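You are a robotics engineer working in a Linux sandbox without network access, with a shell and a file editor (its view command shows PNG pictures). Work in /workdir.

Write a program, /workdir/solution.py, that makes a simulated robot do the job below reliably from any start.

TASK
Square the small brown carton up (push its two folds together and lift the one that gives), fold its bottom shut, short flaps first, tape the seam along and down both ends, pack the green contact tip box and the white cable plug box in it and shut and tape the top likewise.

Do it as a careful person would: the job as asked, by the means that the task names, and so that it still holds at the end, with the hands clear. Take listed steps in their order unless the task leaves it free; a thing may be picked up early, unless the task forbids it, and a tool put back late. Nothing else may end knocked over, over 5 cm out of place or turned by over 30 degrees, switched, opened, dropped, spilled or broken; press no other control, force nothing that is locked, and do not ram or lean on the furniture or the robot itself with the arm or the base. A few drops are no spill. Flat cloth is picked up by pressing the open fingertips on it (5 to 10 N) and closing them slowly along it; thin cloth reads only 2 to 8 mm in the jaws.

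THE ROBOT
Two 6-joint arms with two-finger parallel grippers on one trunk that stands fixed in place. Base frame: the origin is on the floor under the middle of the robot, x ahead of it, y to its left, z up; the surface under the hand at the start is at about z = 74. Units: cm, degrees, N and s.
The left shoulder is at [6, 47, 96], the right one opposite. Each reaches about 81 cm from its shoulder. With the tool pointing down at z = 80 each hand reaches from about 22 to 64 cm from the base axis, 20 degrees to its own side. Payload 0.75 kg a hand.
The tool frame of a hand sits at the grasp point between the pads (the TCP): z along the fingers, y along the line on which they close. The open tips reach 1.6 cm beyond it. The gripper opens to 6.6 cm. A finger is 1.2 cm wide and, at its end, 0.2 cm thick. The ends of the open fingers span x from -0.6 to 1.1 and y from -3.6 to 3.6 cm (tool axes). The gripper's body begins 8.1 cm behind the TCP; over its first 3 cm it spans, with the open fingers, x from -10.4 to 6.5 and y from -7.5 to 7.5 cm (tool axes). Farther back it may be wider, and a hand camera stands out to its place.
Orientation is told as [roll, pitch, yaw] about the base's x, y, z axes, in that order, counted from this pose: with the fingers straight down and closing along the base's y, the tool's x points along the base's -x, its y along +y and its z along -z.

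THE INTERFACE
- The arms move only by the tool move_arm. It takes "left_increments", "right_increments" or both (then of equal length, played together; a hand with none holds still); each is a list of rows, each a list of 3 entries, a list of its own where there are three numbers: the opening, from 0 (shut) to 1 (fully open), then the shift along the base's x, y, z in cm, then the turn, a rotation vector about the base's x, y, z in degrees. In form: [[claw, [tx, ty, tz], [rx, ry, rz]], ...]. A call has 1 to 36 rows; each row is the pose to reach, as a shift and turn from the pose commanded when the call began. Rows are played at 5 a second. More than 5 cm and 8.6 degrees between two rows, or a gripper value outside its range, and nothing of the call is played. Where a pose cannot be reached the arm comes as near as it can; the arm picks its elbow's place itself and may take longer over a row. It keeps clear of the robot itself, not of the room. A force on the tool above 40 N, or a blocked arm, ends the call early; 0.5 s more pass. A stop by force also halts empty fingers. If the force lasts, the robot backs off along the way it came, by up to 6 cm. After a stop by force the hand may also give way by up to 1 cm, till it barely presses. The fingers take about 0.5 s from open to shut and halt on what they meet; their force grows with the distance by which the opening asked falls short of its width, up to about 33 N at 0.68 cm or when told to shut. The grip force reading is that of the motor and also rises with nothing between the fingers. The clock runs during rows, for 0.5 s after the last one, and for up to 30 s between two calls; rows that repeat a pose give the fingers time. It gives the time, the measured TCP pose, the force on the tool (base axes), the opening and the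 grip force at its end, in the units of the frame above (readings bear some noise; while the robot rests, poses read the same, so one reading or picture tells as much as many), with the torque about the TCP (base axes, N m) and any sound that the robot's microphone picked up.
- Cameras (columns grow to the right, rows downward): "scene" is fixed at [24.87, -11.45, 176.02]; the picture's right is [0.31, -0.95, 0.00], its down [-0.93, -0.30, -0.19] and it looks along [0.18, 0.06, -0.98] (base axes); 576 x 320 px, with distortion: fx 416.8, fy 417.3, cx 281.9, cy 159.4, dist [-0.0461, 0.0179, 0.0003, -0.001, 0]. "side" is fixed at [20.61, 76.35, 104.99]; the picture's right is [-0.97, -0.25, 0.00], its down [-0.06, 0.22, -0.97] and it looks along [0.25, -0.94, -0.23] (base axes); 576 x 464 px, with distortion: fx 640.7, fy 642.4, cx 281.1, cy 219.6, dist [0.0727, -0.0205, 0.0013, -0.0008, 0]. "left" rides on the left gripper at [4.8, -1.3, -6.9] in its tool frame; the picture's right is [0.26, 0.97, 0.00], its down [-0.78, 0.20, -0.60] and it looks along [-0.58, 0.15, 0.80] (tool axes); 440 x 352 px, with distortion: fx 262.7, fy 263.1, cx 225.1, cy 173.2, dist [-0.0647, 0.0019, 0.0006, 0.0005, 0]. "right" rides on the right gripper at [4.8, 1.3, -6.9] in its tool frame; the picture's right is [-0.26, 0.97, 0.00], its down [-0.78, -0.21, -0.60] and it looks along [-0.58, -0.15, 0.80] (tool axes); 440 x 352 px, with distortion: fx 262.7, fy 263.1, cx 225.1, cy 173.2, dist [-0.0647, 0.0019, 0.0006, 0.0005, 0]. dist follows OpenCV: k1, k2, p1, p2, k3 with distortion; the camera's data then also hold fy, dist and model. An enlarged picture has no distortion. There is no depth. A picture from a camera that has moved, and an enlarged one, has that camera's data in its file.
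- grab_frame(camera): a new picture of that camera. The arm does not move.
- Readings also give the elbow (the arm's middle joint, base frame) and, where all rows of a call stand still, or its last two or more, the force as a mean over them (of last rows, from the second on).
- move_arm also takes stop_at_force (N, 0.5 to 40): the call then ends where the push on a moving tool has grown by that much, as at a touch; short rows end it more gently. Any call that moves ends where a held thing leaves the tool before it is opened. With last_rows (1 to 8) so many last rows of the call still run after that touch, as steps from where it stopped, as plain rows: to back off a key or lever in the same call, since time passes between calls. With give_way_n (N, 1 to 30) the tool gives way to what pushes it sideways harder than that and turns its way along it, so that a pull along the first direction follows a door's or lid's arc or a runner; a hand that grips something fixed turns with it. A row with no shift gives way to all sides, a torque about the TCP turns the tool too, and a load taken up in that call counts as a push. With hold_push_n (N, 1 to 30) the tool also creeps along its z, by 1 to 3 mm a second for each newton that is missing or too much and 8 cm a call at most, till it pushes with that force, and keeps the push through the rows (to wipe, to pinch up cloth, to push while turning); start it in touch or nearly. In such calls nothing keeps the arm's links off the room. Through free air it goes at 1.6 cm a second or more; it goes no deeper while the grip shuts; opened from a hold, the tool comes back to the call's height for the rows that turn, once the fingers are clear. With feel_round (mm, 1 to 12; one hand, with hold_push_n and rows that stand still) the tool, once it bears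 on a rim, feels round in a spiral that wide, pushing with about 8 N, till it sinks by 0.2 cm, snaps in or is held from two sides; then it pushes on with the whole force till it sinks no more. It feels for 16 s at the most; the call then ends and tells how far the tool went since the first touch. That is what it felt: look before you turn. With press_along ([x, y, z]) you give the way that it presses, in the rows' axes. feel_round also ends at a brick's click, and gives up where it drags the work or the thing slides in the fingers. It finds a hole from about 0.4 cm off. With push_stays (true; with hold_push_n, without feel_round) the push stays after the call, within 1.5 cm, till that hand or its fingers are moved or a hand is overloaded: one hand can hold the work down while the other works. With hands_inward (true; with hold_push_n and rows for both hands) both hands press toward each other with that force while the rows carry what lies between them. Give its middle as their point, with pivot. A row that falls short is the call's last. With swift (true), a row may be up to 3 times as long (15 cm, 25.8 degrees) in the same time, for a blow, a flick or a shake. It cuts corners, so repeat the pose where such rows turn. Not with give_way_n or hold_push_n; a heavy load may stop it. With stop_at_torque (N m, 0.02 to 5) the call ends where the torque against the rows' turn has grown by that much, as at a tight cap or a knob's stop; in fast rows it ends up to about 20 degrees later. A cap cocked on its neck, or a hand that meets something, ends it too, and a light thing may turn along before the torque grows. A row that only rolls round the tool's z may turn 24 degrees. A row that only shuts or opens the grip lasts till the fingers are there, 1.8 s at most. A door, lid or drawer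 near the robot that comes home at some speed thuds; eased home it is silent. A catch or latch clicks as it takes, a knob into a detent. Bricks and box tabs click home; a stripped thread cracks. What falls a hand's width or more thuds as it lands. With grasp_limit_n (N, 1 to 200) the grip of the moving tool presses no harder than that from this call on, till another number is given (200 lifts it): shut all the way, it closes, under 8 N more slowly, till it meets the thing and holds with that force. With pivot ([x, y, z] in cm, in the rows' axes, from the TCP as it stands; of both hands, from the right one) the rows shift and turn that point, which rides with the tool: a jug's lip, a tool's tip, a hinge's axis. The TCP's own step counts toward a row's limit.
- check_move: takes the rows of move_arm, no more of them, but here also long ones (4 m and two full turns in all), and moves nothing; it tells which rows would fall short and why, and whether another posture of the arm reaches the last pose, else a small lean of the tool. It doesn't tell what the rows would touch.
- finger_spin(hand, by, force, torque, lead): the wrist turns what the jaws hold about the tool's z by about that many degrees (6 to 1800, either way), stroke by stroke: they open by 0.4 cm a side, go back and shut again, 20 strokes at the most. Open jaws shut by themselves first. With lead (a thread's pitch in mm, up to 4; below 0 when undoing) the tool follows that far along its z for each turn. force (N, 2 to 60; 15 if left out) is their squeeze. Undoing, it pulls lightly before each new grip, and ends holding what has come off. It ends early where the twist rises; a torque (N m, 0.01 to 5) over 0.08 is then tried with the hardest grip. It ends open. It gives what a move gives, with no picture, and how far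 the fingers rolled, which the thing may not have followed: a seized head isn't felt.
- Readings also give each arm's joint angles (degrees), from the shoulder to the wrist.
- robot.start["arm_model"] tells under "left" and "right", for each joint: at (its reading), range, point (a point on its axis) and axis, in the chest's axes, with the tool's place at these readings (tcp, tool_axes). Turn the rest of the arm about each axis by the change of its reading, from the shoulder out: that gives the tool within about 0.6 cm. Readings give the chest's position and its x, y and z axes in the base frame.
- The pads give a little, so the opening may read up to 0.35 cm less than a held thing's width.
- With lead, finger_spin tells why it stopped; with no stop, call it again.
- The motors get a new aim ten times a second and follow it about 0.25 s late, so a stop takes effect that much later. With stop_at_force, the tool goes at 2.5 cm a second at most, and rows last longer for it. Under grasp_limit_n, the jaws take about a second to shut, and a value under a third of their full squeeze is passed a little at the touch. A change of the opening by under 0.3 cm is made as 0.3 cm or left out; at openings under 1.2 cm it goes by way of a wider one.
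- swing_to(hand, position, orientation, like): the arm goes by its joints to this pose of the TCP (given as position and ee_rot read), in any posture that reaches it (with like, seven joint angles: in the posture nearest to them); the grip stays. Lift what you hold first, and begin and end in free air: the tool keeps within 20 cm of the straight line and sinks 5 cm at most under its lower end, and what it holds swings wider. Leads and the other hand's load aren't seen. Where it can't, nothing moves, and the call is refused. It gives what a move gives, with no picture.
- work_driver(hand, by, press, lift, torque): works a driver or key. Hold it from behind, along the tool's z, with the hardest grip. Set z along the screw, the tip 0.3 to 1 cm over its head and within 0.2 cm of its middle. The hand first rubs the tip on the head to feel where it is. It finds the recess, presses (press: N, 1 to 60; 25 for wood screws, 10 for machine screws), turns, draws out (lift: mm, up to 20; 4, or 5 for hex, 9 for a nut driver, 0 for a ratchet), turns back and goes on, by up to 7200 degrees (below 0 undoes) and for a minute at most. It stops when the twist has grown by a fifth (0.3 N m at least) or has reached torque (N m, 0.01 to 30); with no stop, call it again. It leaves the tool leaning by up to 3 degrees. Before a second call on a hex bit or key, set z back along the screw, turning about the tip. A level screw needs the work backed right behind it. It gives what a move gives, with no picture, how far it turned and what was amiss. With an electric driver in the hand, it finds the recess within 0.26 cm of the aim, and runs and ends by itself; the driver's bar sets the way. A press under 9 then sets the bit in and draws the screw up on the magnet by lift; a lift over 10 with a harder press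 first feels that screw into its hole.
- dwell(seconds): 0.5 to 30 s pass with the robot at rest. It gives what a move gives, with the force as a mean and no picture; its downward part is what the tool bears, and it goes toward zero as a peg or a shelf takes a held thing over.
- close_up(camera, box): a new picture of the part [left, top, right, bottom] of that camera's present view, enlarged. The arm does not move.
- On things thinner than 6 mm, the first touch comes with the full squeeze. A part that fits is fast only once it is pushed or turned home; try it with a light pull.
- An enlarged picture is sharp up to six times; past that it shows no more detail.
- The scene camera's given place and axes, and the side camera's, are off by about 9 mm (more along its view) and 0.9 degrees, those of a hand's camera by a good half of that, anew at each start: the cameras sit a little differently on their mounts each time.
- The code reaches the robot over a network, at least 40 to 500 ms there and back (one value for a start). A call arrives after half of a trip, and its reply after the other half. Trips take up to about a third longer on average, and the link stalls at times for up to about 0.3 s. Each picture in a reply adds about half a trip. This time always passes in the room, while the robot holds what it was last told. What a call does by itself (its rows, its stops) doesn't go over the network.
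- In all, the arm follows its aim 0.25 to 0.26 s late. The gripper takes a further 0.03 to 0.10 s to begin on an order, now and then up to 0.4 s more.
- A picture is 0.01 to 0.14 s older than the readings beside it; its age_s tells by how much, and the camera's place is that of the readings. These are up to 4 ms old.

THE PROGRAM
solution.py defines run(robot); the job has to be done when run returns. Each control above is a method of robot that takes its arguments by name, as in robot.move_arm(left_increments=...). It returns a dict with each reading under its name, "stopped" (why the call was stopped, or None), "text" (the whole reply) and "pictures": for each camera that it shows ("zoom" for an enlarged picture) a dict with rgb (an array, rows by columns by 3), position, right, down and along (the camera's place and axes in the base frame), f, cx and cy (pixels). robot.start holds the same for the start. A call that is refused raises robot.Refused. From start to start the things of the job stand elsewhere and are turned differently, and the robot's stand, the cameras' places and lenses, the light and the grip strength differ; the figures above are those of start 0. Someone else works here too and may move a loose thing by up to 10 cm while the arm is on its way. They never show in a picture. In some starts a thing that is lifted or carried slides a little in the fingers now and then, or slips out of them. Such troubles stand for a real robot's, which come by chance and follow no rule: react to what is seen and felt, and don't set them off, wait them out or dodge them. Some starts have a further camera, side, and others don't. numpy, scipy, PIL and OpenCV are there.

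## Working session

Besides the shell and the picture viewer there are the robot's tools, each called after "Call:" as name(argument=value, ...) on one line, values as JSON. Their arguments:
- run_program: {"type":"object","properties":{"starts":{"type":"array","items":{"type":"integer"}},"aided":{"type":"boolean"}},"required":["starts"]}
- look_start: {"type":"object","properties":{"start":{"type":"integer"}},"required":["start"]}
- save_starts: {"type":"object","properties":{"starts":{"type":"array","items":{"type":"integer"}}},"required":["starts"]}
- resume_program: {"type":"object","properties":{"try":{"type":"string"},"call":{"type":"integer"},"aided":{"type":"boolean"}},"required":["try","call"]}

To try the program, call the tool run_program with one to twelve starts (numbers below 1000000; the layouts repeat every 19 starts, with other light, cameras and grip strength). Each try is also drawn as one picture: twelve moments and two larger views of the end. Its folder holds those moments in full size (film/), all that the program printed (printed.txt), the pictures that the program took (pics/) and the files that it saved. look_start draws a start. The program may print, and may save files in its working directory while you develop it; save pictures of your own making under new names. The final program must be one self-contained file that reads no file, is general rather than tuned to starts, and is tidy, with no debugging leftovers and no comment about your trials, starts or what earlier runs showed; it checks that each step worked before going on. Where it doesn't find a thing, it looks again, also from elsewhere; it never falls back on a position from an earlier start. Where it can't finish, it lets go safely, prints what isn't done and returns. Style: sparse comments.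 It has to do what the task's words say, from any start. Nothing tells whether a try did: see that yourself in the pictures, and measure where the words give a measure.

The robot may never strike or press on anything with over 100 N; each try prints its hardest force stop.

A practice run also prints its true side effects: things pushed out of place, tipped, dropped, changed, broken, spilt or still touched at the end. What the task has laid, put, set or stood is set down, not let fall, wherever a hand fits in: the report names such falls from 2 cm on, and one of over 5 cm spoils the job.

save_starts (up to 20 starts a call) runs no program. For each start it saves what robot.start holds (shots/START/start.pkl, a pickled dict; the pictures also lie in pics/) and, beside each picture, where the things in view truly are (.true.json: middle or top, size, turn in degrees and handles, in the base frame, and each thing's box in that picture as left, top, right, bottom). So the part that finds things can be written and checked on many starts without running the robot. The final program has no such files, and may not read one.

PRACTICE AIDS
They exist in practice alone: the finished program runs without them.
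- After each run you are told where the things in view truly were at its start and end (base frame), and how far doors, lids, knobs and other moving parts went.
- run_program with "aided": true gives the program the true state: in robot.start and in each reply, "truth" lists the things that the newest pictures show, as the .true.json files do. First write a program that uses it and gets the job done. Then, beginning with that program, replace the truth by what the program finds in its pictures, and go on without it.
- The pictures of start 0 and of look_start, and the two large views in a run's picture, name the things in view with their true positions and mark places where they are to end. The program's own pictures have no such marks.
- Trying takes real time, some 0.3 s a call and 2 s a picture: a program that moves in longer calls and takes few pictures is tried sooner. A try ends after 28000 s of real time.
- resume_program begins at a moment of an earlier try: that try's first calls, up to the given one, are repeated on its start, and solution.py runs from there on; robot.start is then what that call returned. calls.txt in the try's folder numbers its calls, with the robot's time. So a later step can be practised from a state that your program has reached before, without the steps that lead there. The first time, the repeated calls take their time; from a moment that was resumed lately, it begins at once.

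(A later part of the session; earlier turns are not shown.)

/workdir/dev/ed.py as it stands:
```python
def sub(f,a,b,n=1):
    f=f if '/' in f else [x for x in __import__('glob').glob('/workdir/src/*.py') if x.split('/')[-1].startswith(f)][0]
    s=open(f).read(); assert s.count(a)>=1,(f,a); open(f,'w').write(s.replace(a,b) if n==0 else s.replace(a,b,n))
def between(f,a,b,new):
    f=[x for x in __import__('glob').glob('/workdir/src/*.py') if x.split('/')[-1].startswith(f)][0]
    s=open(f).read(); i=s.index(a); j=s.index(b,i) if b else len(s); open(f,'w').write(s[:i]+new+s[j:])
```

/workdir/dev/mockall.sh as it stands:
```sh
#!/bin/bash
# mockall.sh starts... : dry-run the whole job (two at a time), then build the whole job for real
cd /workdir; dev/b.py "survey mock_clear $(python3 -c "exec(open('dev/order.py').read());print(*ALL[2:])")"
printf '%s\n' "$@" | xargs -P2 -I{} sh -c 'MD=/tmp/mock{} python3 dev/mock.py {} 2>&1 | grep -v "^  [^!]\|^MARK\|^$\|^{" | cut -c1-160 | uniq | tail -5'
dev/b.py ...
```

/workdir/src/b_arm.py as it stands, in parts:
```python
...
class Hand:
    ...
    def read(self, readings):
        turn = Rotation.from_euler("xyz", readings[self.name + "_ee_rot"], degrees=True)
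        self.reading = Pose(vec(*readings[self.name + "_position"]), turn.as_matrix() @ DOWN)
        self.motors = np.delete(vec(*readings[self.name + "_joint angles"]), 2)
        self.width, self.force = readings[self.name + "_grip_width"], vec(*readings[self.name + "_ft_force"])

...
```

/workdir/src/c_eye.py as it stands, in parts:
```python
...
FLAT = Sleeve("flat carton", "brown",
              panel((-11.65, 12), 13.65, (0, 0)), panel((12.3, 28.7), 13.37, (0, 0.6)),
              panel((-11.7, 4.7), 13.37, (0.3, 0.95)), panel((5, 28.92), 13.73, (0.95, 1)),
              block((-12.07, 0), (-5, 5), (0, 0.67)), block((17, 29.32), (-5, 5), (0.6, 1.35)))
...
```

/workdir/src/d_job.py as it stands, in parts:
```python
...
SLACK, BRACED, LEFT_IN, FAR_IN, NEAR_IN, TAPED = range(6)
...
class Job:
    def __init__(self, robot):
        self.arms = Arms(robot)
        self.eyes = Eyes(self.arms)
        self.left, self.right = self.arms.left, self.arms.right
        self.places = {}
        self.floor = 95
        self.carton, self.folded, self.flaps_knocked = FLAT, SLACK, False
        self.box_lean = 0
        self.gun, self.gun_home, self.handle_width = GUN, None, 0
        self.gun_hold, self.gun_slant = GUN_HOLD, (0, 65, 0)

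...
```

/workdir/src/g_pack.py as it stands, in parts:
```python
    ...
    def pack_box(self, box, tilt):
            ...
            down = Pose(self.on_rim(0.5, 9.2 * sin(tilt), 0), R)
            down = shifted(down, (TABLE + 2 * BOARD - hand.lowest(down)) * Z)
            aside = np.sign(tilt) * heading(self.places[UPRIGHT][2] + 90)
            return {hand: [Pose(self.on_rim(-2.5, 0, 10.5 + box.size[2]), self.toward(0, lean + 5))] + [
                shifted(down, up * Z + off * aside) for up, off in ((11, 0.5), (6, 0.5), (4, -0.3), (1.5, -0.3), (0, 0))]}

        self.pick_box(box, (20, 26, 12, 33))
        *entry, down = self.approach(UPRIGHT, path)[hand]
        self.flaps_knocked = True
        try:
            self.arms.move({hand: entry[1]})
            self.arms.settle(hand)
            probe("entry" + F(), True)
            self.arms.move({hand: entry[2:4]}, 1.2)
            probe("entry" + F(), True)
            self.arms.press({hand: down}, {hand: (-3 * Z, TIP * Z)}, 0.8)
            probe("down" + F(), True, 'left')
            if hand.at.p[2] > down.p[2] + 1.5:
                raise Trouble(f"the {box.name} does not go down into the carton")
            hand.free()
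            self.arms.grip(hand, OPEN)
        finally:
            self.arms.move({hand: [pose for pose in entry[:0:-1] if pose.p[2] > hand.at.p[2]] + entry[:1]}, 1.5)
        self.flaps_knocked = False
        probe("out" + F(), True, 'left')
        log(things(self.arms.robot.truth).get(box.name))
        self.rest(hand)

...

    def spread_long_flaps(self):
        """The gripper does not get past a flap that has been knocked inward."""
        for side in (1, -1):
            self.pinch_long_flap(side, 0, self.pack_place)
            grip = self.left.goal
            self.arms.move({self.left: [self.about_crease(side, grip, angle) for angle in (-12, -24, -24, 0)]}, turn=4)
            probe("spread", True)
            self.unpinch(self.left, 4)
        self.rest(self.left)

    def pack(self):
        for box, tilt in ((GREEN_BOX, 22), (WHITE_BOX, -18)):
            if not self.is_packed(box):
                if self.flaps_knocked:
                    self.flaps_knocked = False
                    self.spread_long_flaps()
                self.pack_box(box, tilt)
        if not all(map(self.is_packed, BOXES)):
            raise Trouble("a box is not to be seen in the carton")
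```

```bash
cd /workdir && cat src/dev_head.py | sed -n 1,176p; head -c 3000 runs/103_start41/log.txt
```

```text
# ---- dev
import json, pickle, base64, time, traceback, zlib
np.set_printoptions(precision=2, suppress=True, linewidth=200)
CAP=1250
MOCK=globals().get('MOCK',False)
def print(*a): pass
def log(*a):
    open('log.txt','a').write(' '.join(f'{x:.2f}' if isinstance(x,(float,np.floating)) else str(x) for x in a)+'\n')
class Spy:
    "counts calls, logs odd replies"
    def __init__(s,robot,n=0): s.r=robot; s.n=n; s.cap=n+CAP; s.start=robot.start; s.Refused=robot.Refused; s.truth=robot.start.get('truth'); s.last={}
    def __getattr__(s,name):
        if name.startswith('__'): raise AttributeError(name)
        def f(**kw):
            try: r=getattr(s.r,name)(**kw)
            except s.r.Refused as e:
                log('  refused',name,str(e)[:200]); s.n+=1; raise
            s.n+=1
            if s.n>s.cap: raise RuntimeError('too many calls')
            if r.get('truth'): s.truth=r['truth']
            if name in('move_arm','swing_to','dwell'):
                s.last=r
                extra=[l for l in r['text'].split('\n') if l and not l.startswith(('clock','left_','right_','chest','left joints','right joints','stops so far'))]
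                if extra and not MOCK: log('  >>',s.n,' | '.join(extra)[:200])
            return r
        return f
def things(t):
    if isinstance(t,dict): t=t.get('things',t)
    return {x['name'].replace('small brown carton','c').replace(' bottom flap','B').replace(' top flap','T').replace(' wall','W').replace('c ','').strip():x for x in t or []}
def tell(t,skip=('bus bar','shirt','cloth','leaflet','box','gun','rag','towel','inside')):
    T=things(t); W=[T[n]['now'] if n!='backW' else 180-T[n]['now'] for n in ('leftW','rightW','backW') if n in T]
    return (f'W{W[0]:.1f} ' if W else '')+' '.join(f"{n}:{x['now']:.0f}" if 'now' in x else f"{n}:{x.get('centre',x.get('top'))} y{x.get('yaw')} t{x.get('tilt')}" for n,x in sorted(T.items()) if not any(k in n for k in skip) and abs(x.get('now',2))>1.5 and n[-1]!='W')
JOB=None
def errs(h): return f"{h.name[0]}{h.at.p-h.goal.p}"
def probe(tag,pic=False,cam='scene'):
    r=JOB.arms.robot
    if pic: r.grab_frame(camera=cam)
    log('  ',r.n,tag,errs(JOB.left),errs(JOB.right),tell(r.truth) if pic else '')
_travel=Arms.travel
def _travel2(self,paths,*a,**k):
    _travel(self,paths,*a,**k)
    for h in paths:
        d=np.abs(h.q-h.motors-h.offsets).max()
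        if d>8: log('  !! posture',self.robot.n,h.name,h.q,h.motors)
Arms.travel=_travel2
_cal=Eyes.calibrate
def _cal2(self,shots,places):
    pickle.dump({'shots':[(s[0],{k:v for k,v in s[1].__dict__.items() if k!='colours'},s[2]) for s in shots],'places':list(places.values())},open('cal.pkl','wb'))
    ok=_cal(self,shots,places); log('  cal',ok,len(shots),self.arms.left.offsets,self.arms.right.offsets); return ok
Eyes.calibrate=_cal2
TN={'flat carton':'c','carton':'c','tape gun':'red tape gun'}
_loc=Eyes.locate
def true_place(thing,truth):
    T=things(truth); t=T.get(TN.get(thing.name,thing.name))
    if not t or 'centre' not in t: return None
    c=vec(*t['centre'])
    if thing is GUN: c=c+rot(Z,t['yaw'])@vec(3.45,1.07,0)
    if isinstance(thing,Carton):
        W=[T[n]['now'] if n!='backW' else 180-T[n]['now'] for n in ('leftW','rightW','backW') if n in T] or [90]
        c=c+8.68*heading(t['yaw']+(W[0] if thing is UPTURNED else -90))
    return vec(c[0],c[1],t['yaw'])
def _loc2(self,thing,guess,views,*a,**k):
    p=_loc(self,thing,guess,views,*a,**k); t=true_place(thing,self.arms.robot.truth); e=''
    if t is not None and p is not None: e=np.r_[p[:2]-t[:2],wrap(p[2]-t[2],180)].round(1)
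    if not MOCK and (isinstance(thing,Carton) or thing is GUN or p is None):
        pickle.dump((thing.name,thing.size[2],guess,[{k:v for k,v in w.__dict__.items() if k!='colours'} for w in views],self.arms.robot.truth),open(f'loc_{self.arms.robot.n}.pkl','wb'))
    log('  see',self.arms.robot.n,thing.name[:5],len(views),p.round(1) if p is not None else f'None near {guess.round()}',e); return p
Eyes.locate=_loc2
NAMED={n:v for n,v in globals().items() if isinstance(v,Thing)}|{f'EDGE{i}':g for i,g in enumerate(GUNS_ON_EDGE)}
class _P(pickle.Pickler):
    def persistent_id(s,o):
        if isinstance(o,Thing): return ('T',next(n for n,v in NAMED.items() if v is o),None)
        if isinstance(o,Pose): return ('P',pickle.dumps(tuple(o)),None)
class _U(pickle.Unpickler):
    def persistent_load(s,i): return NAMED[i[1]] if i[0]=='T' else Pose(*pickle.loads(i[1]))
def dump(job):
    import io
    o=job.eyes.overhead[1]; o={k:(v[:1,:1] if k=='rgb' else v) for k,v in o.__dict__.items() if k!='colours'}
    d={k:v for k,v in job.__dict__.items() if k not in('arms','eyes','left','right')}
    f=io.BytesIO(); _P(f).dump(([h.__dict__ for h in (job.left,job.right)],(job.eyes.corrections,job.eyes.calibrated),o,d,job.arms.robot.n,job.arms.rips,[b.size for b in BOXES])); return zlib.compress(f.getvalue())
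def undump(b):
    import io
    return _U(io.BytesIO(zlib.decompress(b))).load()
def restore(robot,b):
    hs,cor,o,d,n,rips,sizes=undump(b); job=Job.__new__(Job); job.gun=GUN; job.flaps_knocked=False; job.__dict__.update(d); job.gun_slant=(0,65,0)
    for bx,s in zip(BOXES,sorted(sizes,key=lambda s:s[0])): bx.__init__(bx.name,bx.colour,*s)
    A=job.arms=Arms.__new__(Arms); A.robot=Spy(robot,n); A.rips=rips
    for x in hs:
        h=Hand.__new__(Hand); h.__dict__.update(x); setattr(A,h.name,h); setattr(job,h.name,h)
    E=job.eyes=Eyes.__new__(Eyes); E.arms=A; E.corrections,E.calibrated=cor; v=View.__new__(View); v.__dict__.update(o); E.overhead=('scene',v,None); return job
def mark(name):
    JOB.arms.robot.dwell(seconds=0.5)
    open(f'state_{name}.bin','wb').write(dump(JOB)); log('MARK',name,JOB.arms.robot.n)
def pick(robot):
    S=robot.start
    if 'arm_model' in S and S.get('clock',0)==0: return next((p for p in PLANS if not p[1]),PLANS[0])
    def far(p):
        hs,_,o,*_=undump(base64.b64decode(p[1]))
        if 'left_joint angles' in S: return sum(np.abs(np.delete(S[h['name']+'_joint angles'],2)-h['motors']).sum() for h in hs)
        c=vec(*next(iter(S['pictures'].values()))['position']); return min(np.linalg.norm(c-o['position']),*(np.linalg.norm(c-h['reading'][0]) for h in hs))
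    return min((p for p in PLANS if p[1]),key=far)
def run(robot):
    global JOB,STATE
    STEPS,STATE=pick(robot)
    JOB=restore(robot,base64.b64decode(STATE)) if STATE else Job(Spy(robot))
    try:
        for i,s in enumerate(STEPS):
            eval(s if "(" in s else f"attempt({s})",globals(),{n:getattr(JOB,n) for n in dir(JOB)})
            mark(''.join(c for c in s if c.isalnum() or c=='_')+('T' if JOB.carton is UPRIGHT and s not in('pack','turn_upright') else ''))
            if s=='survey': log('  lay',JOB.edge,JOB.flat_place,JOB.work_place,JOB.pack_place)
    except Exception as e: log('FAILED',traceback.format_exc()[-500:] if not isinstance(e,Trouble) else str(e)+' @ '+'>'.join(f.name for f in traceback.extract_tb(e.__traceback__)[2:]))
if MOCK:
    def _sq(self):
        if self.places[FLAT][3]<80: self.break_open(); self.bend_over()
    Job.square_up=_sq
    def _cb(self):
        for b in BOXES*2: self.places[b]=self.parking(b)[0]
        for i,b in ((6,GREEN_BOX),(7,WHITE_BOX)): w=self.arms.robot.r.world; w[i]=(b.at(self.places[b])[0],w[i][1])
    Job.mock_clear=_cb
    def _sg(self,v): self.gun_hold=held(11,0,0); return True
    _fg=Job.find_gun
    Job.find_gun=lambda self: self.rest(self.right) if GUN in self.places else _fg(self)
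    Job.see_hold=_sg
    _ro=Job.roll
    def _ro2(self,*a):
        old=Hand.at; Hand.at=property(lambda s:s.goal)
        try: _ro(self,*a)
        finally: Hand.at=old
    Job.roll=_ro2
    Job.tape_shows=lambda self,*a:np.array([True])
    Job.check_level=lambda self,*a:None
    def _so(self,c):
        if c in self.places: self.carton=c; self.rest(self.left,self.right)
        return self.carton is c
    Job.stands_open=_so
    _PK=set(); _pb=Job.pack_box
    def _pb2(self,b,t): _pb(self,b,t); _PK.add(b)
    Job.pack_box=_pb2; Job.is_packed=lambda self,b: b in _PK
    _call=Arms.call
    def _call2(self,c,**k): self.rips+=1; return _call(self,c,**k)
    Arms.call=_call2
    _gl=Job.glance
    Job.glance=lambda self,thing,*h: _gl(self,thing,*h) if thing in BOXES and not STATE else True
    _se=Job.search; Job.search_sleeve=lambda self: self.places[FLAT]
    Job.search=lambda self,thing: self.places[thing] if thing in self.places and (STATE or thing is not FLAT and thing not in BOXES) else _se(self,thing)
_play=Arms.play
def _play2(self,rows):
    try: return _play(self,rows)
    finally:
        t=self.robot.last.get('stopped') or ''
        if 'blocked' in t or 'force' in t:
            i=int((re.findall(r'row (\d+)',t) or [1])[0])-1
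            for h in rows: log('  stoplag',h.name,i,len(rows[h]),rows[h][min(i,len(rows[h])-1)].p-h.reading.p,h.at.p,h.motors.round())
Arms.play=_play2
def F():
    r=JOB.arms.robot.last or JOB.arms.robot.start; return f" F l{vec(*r['left_ft_force']).round()} r{vec(*r['right_ft_force']).round()}"
def rec(tag=''):
    r=JOB.arms.robot.last
    for h in (JOB.left,JOB.right):
        q=h.solve(h.command,h.motors)
        if q is not None: open('dq.txt','a').write(json.dumps([h.name,str(tag),(q-h.motors).tolist(),h.motors.tolist(),list(r[h.name+'_ft_force']),list(r[h.name+'_moment']),h.lag.tolist()])+'\n')
def gshow(tag,cam='scene'):
    r=JOB.arms.robot; h=JOB.right; F_=F(); r.grab_frame(camera=cam); T=things(r.truth); g=T.get('red tape gun')
    if MOCK or not g or 'centre' not in g: log('  ',r.n,tag,errs(h),F_); return
    C=vec(*g['centre']); H=vec(*g['handles'][0]); G=h.at.R@GUN_HOLD.R.T; d=vec(9.35,1.65,0.1)
    def f(x):
        M=Rotation.from_rotvec(x).as_matrix()@G; e=[*((M@d-(C-H))/0.06),(np.degrees(np.arccos(M[2,2]))-g['tilt'])/0.4,*(G.T@x/vec(.02,.2,.2))]
        e.append(np.hypot(M[0,0],M[1,0])*wrap(bearing(M[:,0])-g['yaw'])/0.4); return e
    x=least_squares(f,np.zeros(3)).x; M=Rotation.from_rotvec(x).as_matrix()@G; P=H+M@vec(23.15,-3.3,0)
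    c=true_place(JOB.carton,r.truth) if 'c' in T else JOB.places[JOB.carton]
    if JOB.carton is UPRIGHT: pass
    yaw=c[2]+180*round((JOB.places[JOB.carton][2]-c[2])/180)
    log('  ',r.n,tag,'roller',((P-on_table(c,JOB.carton.size[2]))@rot(Z,yaw)).round(1),'dev',(G.T@np.degrees(x)).round(),'e',(h.at.p-h.goal.p).round(1),'w',h.width,'c',c.round(1),'lag',(h.command.p-h.reading.p).round(1))
def cshow(tag):
    r=JOB.arms.robot; f=F(); r.grab_frame(camera='scene'); T=things(r.truth); c=T.get('c',{})
    log('  ',r.n,tag,errs(JOB.left),errs(JOB.right),f,c.get('centre'),c.get('yaw'),c.get('tilt'))
  see 732 carto 1 [ 47.4   4.7 -82.3  -1.1   0.    0.    0.    0. ] [0.3 0.3 0.7]
  inside green contact tip box 0
  see 735 green 1 None near [  42.   22. -105.] 
  see 736 green 2 [  42.2   22.5 -105.6] [ 0.2  0.1 -0.6]
   741 gripped 4.97 l[ 0.14 -0.17 -0.18] r[-0.1   0.38 -0.14] 
  see 745 carto 2 [ 47.2   4.7 -82.4  -0.8   0.    0.    0.    0. ] [0.3 0.3 0.6]
   749 entry F l[ 4. -5. -4.] r[ 0. -1.  1.] l[-0.23 -0.01 -0.33] r[-0.13  0.44 -0.07] W88.6 backB:90 c:[38.9, 2.8, 80.4] y98.0 t83 frontB:90 leftB:90 rightB:90
   751 entry F l[-1. -7. 26.] r[ 1. -1.  1.] l[ 0.3  -1.9   5.37] r[-0.13  0.44 -0.07] W88.6 backB:90 backT:25 c:[39.5, 2.1, 81.6] y99.0 t90 frontB:90 frontT:-3 leftB:90 rightB:90
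  >> 752 stopped in row 5 (left hand): the force on the tool passed its limit at 40 N (the readings are from after the stop); the commanded pose is now the measured one
  stoplag left 4 7 [-0.37  1.89 -8.29] [51.5   2.79 87.93] [ 44.  38.  78.   2.  22. -53.]
  RETRY the arm was stopped: stopped in row 5 (left hand): the force on the tool passed its limit at 40 N (the readings are from after the stop); the commanded pose is now the measured one attempt>pack>pack_box>press>move>_play2>play
  see 759 green 1 None near [  42.   22. -106.] 
  see 760 green 2 None near [  42.   22. -106.] 
  see 764 green 2 [42.5 21.9 75.3] [0.2 0.1 0.3]
  see 769 carto 1 [ 47.3   3.7 -74.8  -0.5   0.    0.    0.    0. ] [0.2 0.2 1.2]
  inside green contact tip box 0
  see 775 carto 2 [ 47.3   3.7 -74.7  -0.6   0.    0.    0.    0. ] [0.2 0.2 1.3]
  RETRY the fingers missed the flap attempt>pack>spread_long_flaps>pinch_long_flap>pinch
  see 784 carto 1 [ 47.6  -0.7 -78.4  -0.7   0.    0.    0.    0. ] [0.2 0.1 0.6]
  inside green contact tip box 0
  see 787 green 1 [42.5 22.  75.3] [0.2 0.2 0.3]
   792 gripped 4.97 l[ 0.27 -0.48  0.29] r[-0.16 -0.05 -0.12] 
  see 796 carto 2 [ 47.6  -0.7 -78.5  -1.    0.    0.    0.    0. ] [0.2 0.1 0.5]
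   800 entry F l[-6.  6. -4.] r[ 1. -1. -0.] l[-0.19 -0.05 -0.18] r[-0.15 -0.05 -0.08] W88.6 backB:90 backT:7 c:[38.9, -2.5, 79.2] y101.0 t90 frontB:90 leftB:90 rightB:90
   802 entry F l[ 3. -2. 14.] r[ 1. -1. -0.] l[1.15 0.09 1.73] r[-0.15 -0.05 -0.08] W88.6 backB:90 backT:17 c:[39.4, -2.4, 80.7] y101.0 t95 frontB:90 leftB:90 rightB:90
   804 down F l[-6. 11. 28.] r[0. 0. 1.] l[ 2.31 -0.14  5.41] r[-0.15 -0.05 -0.08] W88.6 backB:90 backT:27 c:[40.4, -2.3, 82.8] y101.0 t102 frontB:90 leftB:90 rightB:90
  RETRY the green contact tip box does not go down into the carton attempt>pack>pack_box
  see 810 green 1 [  42.3   22.7 -104.3] [0.2 0.1 0.7]
  see 815 carto 1 [ 47.7  -0.4 -80.2  -0.8   0.    0.    0.    0. ] [0.2 0.1 0.8]
  inside green contact tip box 0
  see 821 carto 2 [ 47.5  -0.1 -79.    0.4   0.    0.    0.    0. ] [-0.   0.4  2. ]
  RETRY the fingers missed the flap attempt>pack>spread_long_flaps>pinch_long_flap>pinch
  see 830 carto 1 [ 47.8  -4.4 -83.6  -1.4   0.    0.    0.    0. ] [0.3 0.3 0.4]
  inside green contact tip box 0
```

```bash
cd /workdir && python3 - <<'E'
exec(open('dev/ed.py').read())
between('g_','    def spread_long_flaps(self):','    def pack(self):','')
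sub('g_','''                if self.flaps_knocked:
                    self.flaps_knocked = False
                    self.spread_long_flaps()
''','')
sub('g_','        self.flaps_knocked = True\n','')
sub('g_','        self.flaps_knocked = False\n','')
sub('d_','self.carton, self.folded, self.flaps_knocked = FLAT, SLACK, False','self.carton, self.folded = FLAT, SLACK')
E
grep -n "flaps_knocked\|def pack" src/*.py; sed -n 95,112p src/g_pack.py; cat dev/ed.py; dev/mockall.sh 0 1 2>&1 | tail -5; python3 dev/b.py ...
```

```text
src/dev_head.py:85:    hs,cor,o,d,n,rips,sizes=undump(b); job=Job.__new__(Job); job.gun=GUN; job.flaps_knocked=False; job.__dict__.update(d); job.gun_slant=(0,65,0)
src/g_pack.py:64:    def pack_box(self, box, tilt):
src/g_pack.py:105:    def pack(self):
        self.rest(hand)

    def is_packed(self, box):
        self.look(UPRIGHT)
        colours, opening, pixel = self.into_opening(UPRIGHT)
        pale = colours.warmth < 0.55 * np.median(colours.warmth[opening])
        shows = colours.green if box is GREEN_BOX else pale & (colours.light > 50) & ~closed(colours.green, 25)
        log("  inside", box.name, blobs(shows & opening, 5)[0].sum() * pixel if blobs(shows & opening, 5) else 0)
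        return any(part.sum() * pixel > 12 for part in blobs(shows & opening, 5))

    def pack(self):
        for box, tilt in ((GREEN_BOX, 22), (WHITE_BOX, -18)):
            if not self.is_packed(box):
                self.pack_box(box, tilt)
        if not all(map(self.is_packed, BOXES)):
            raise Trouble("a box is not to be seen in the carton")
def sub(f,a,b,n=1):
    f=f if '/' in f else [x for x in __import__('glob').glob('/workdir/src/*.py') if x.split('/')[-1].startswith(f)][0]
    s=open(f).read(); assert s.count(a)>=1,(f,a); open(f,'w').write(s.replace(a,b) if n==0 else s.replace(a,b,n))
def between(f,a,b,new):
    f=[x for x in __import__('glob').glob('/workdir/src/*.py') if x.split('/')[-1].startswith(f)][0]
    s=open(f).read(); i=s.index(a); j=s.index(b,i) if b else len(s); open(f,'w').write(s[:i]+new+s[j:])
== 0 rows 4458
== 1 rows 4404
```

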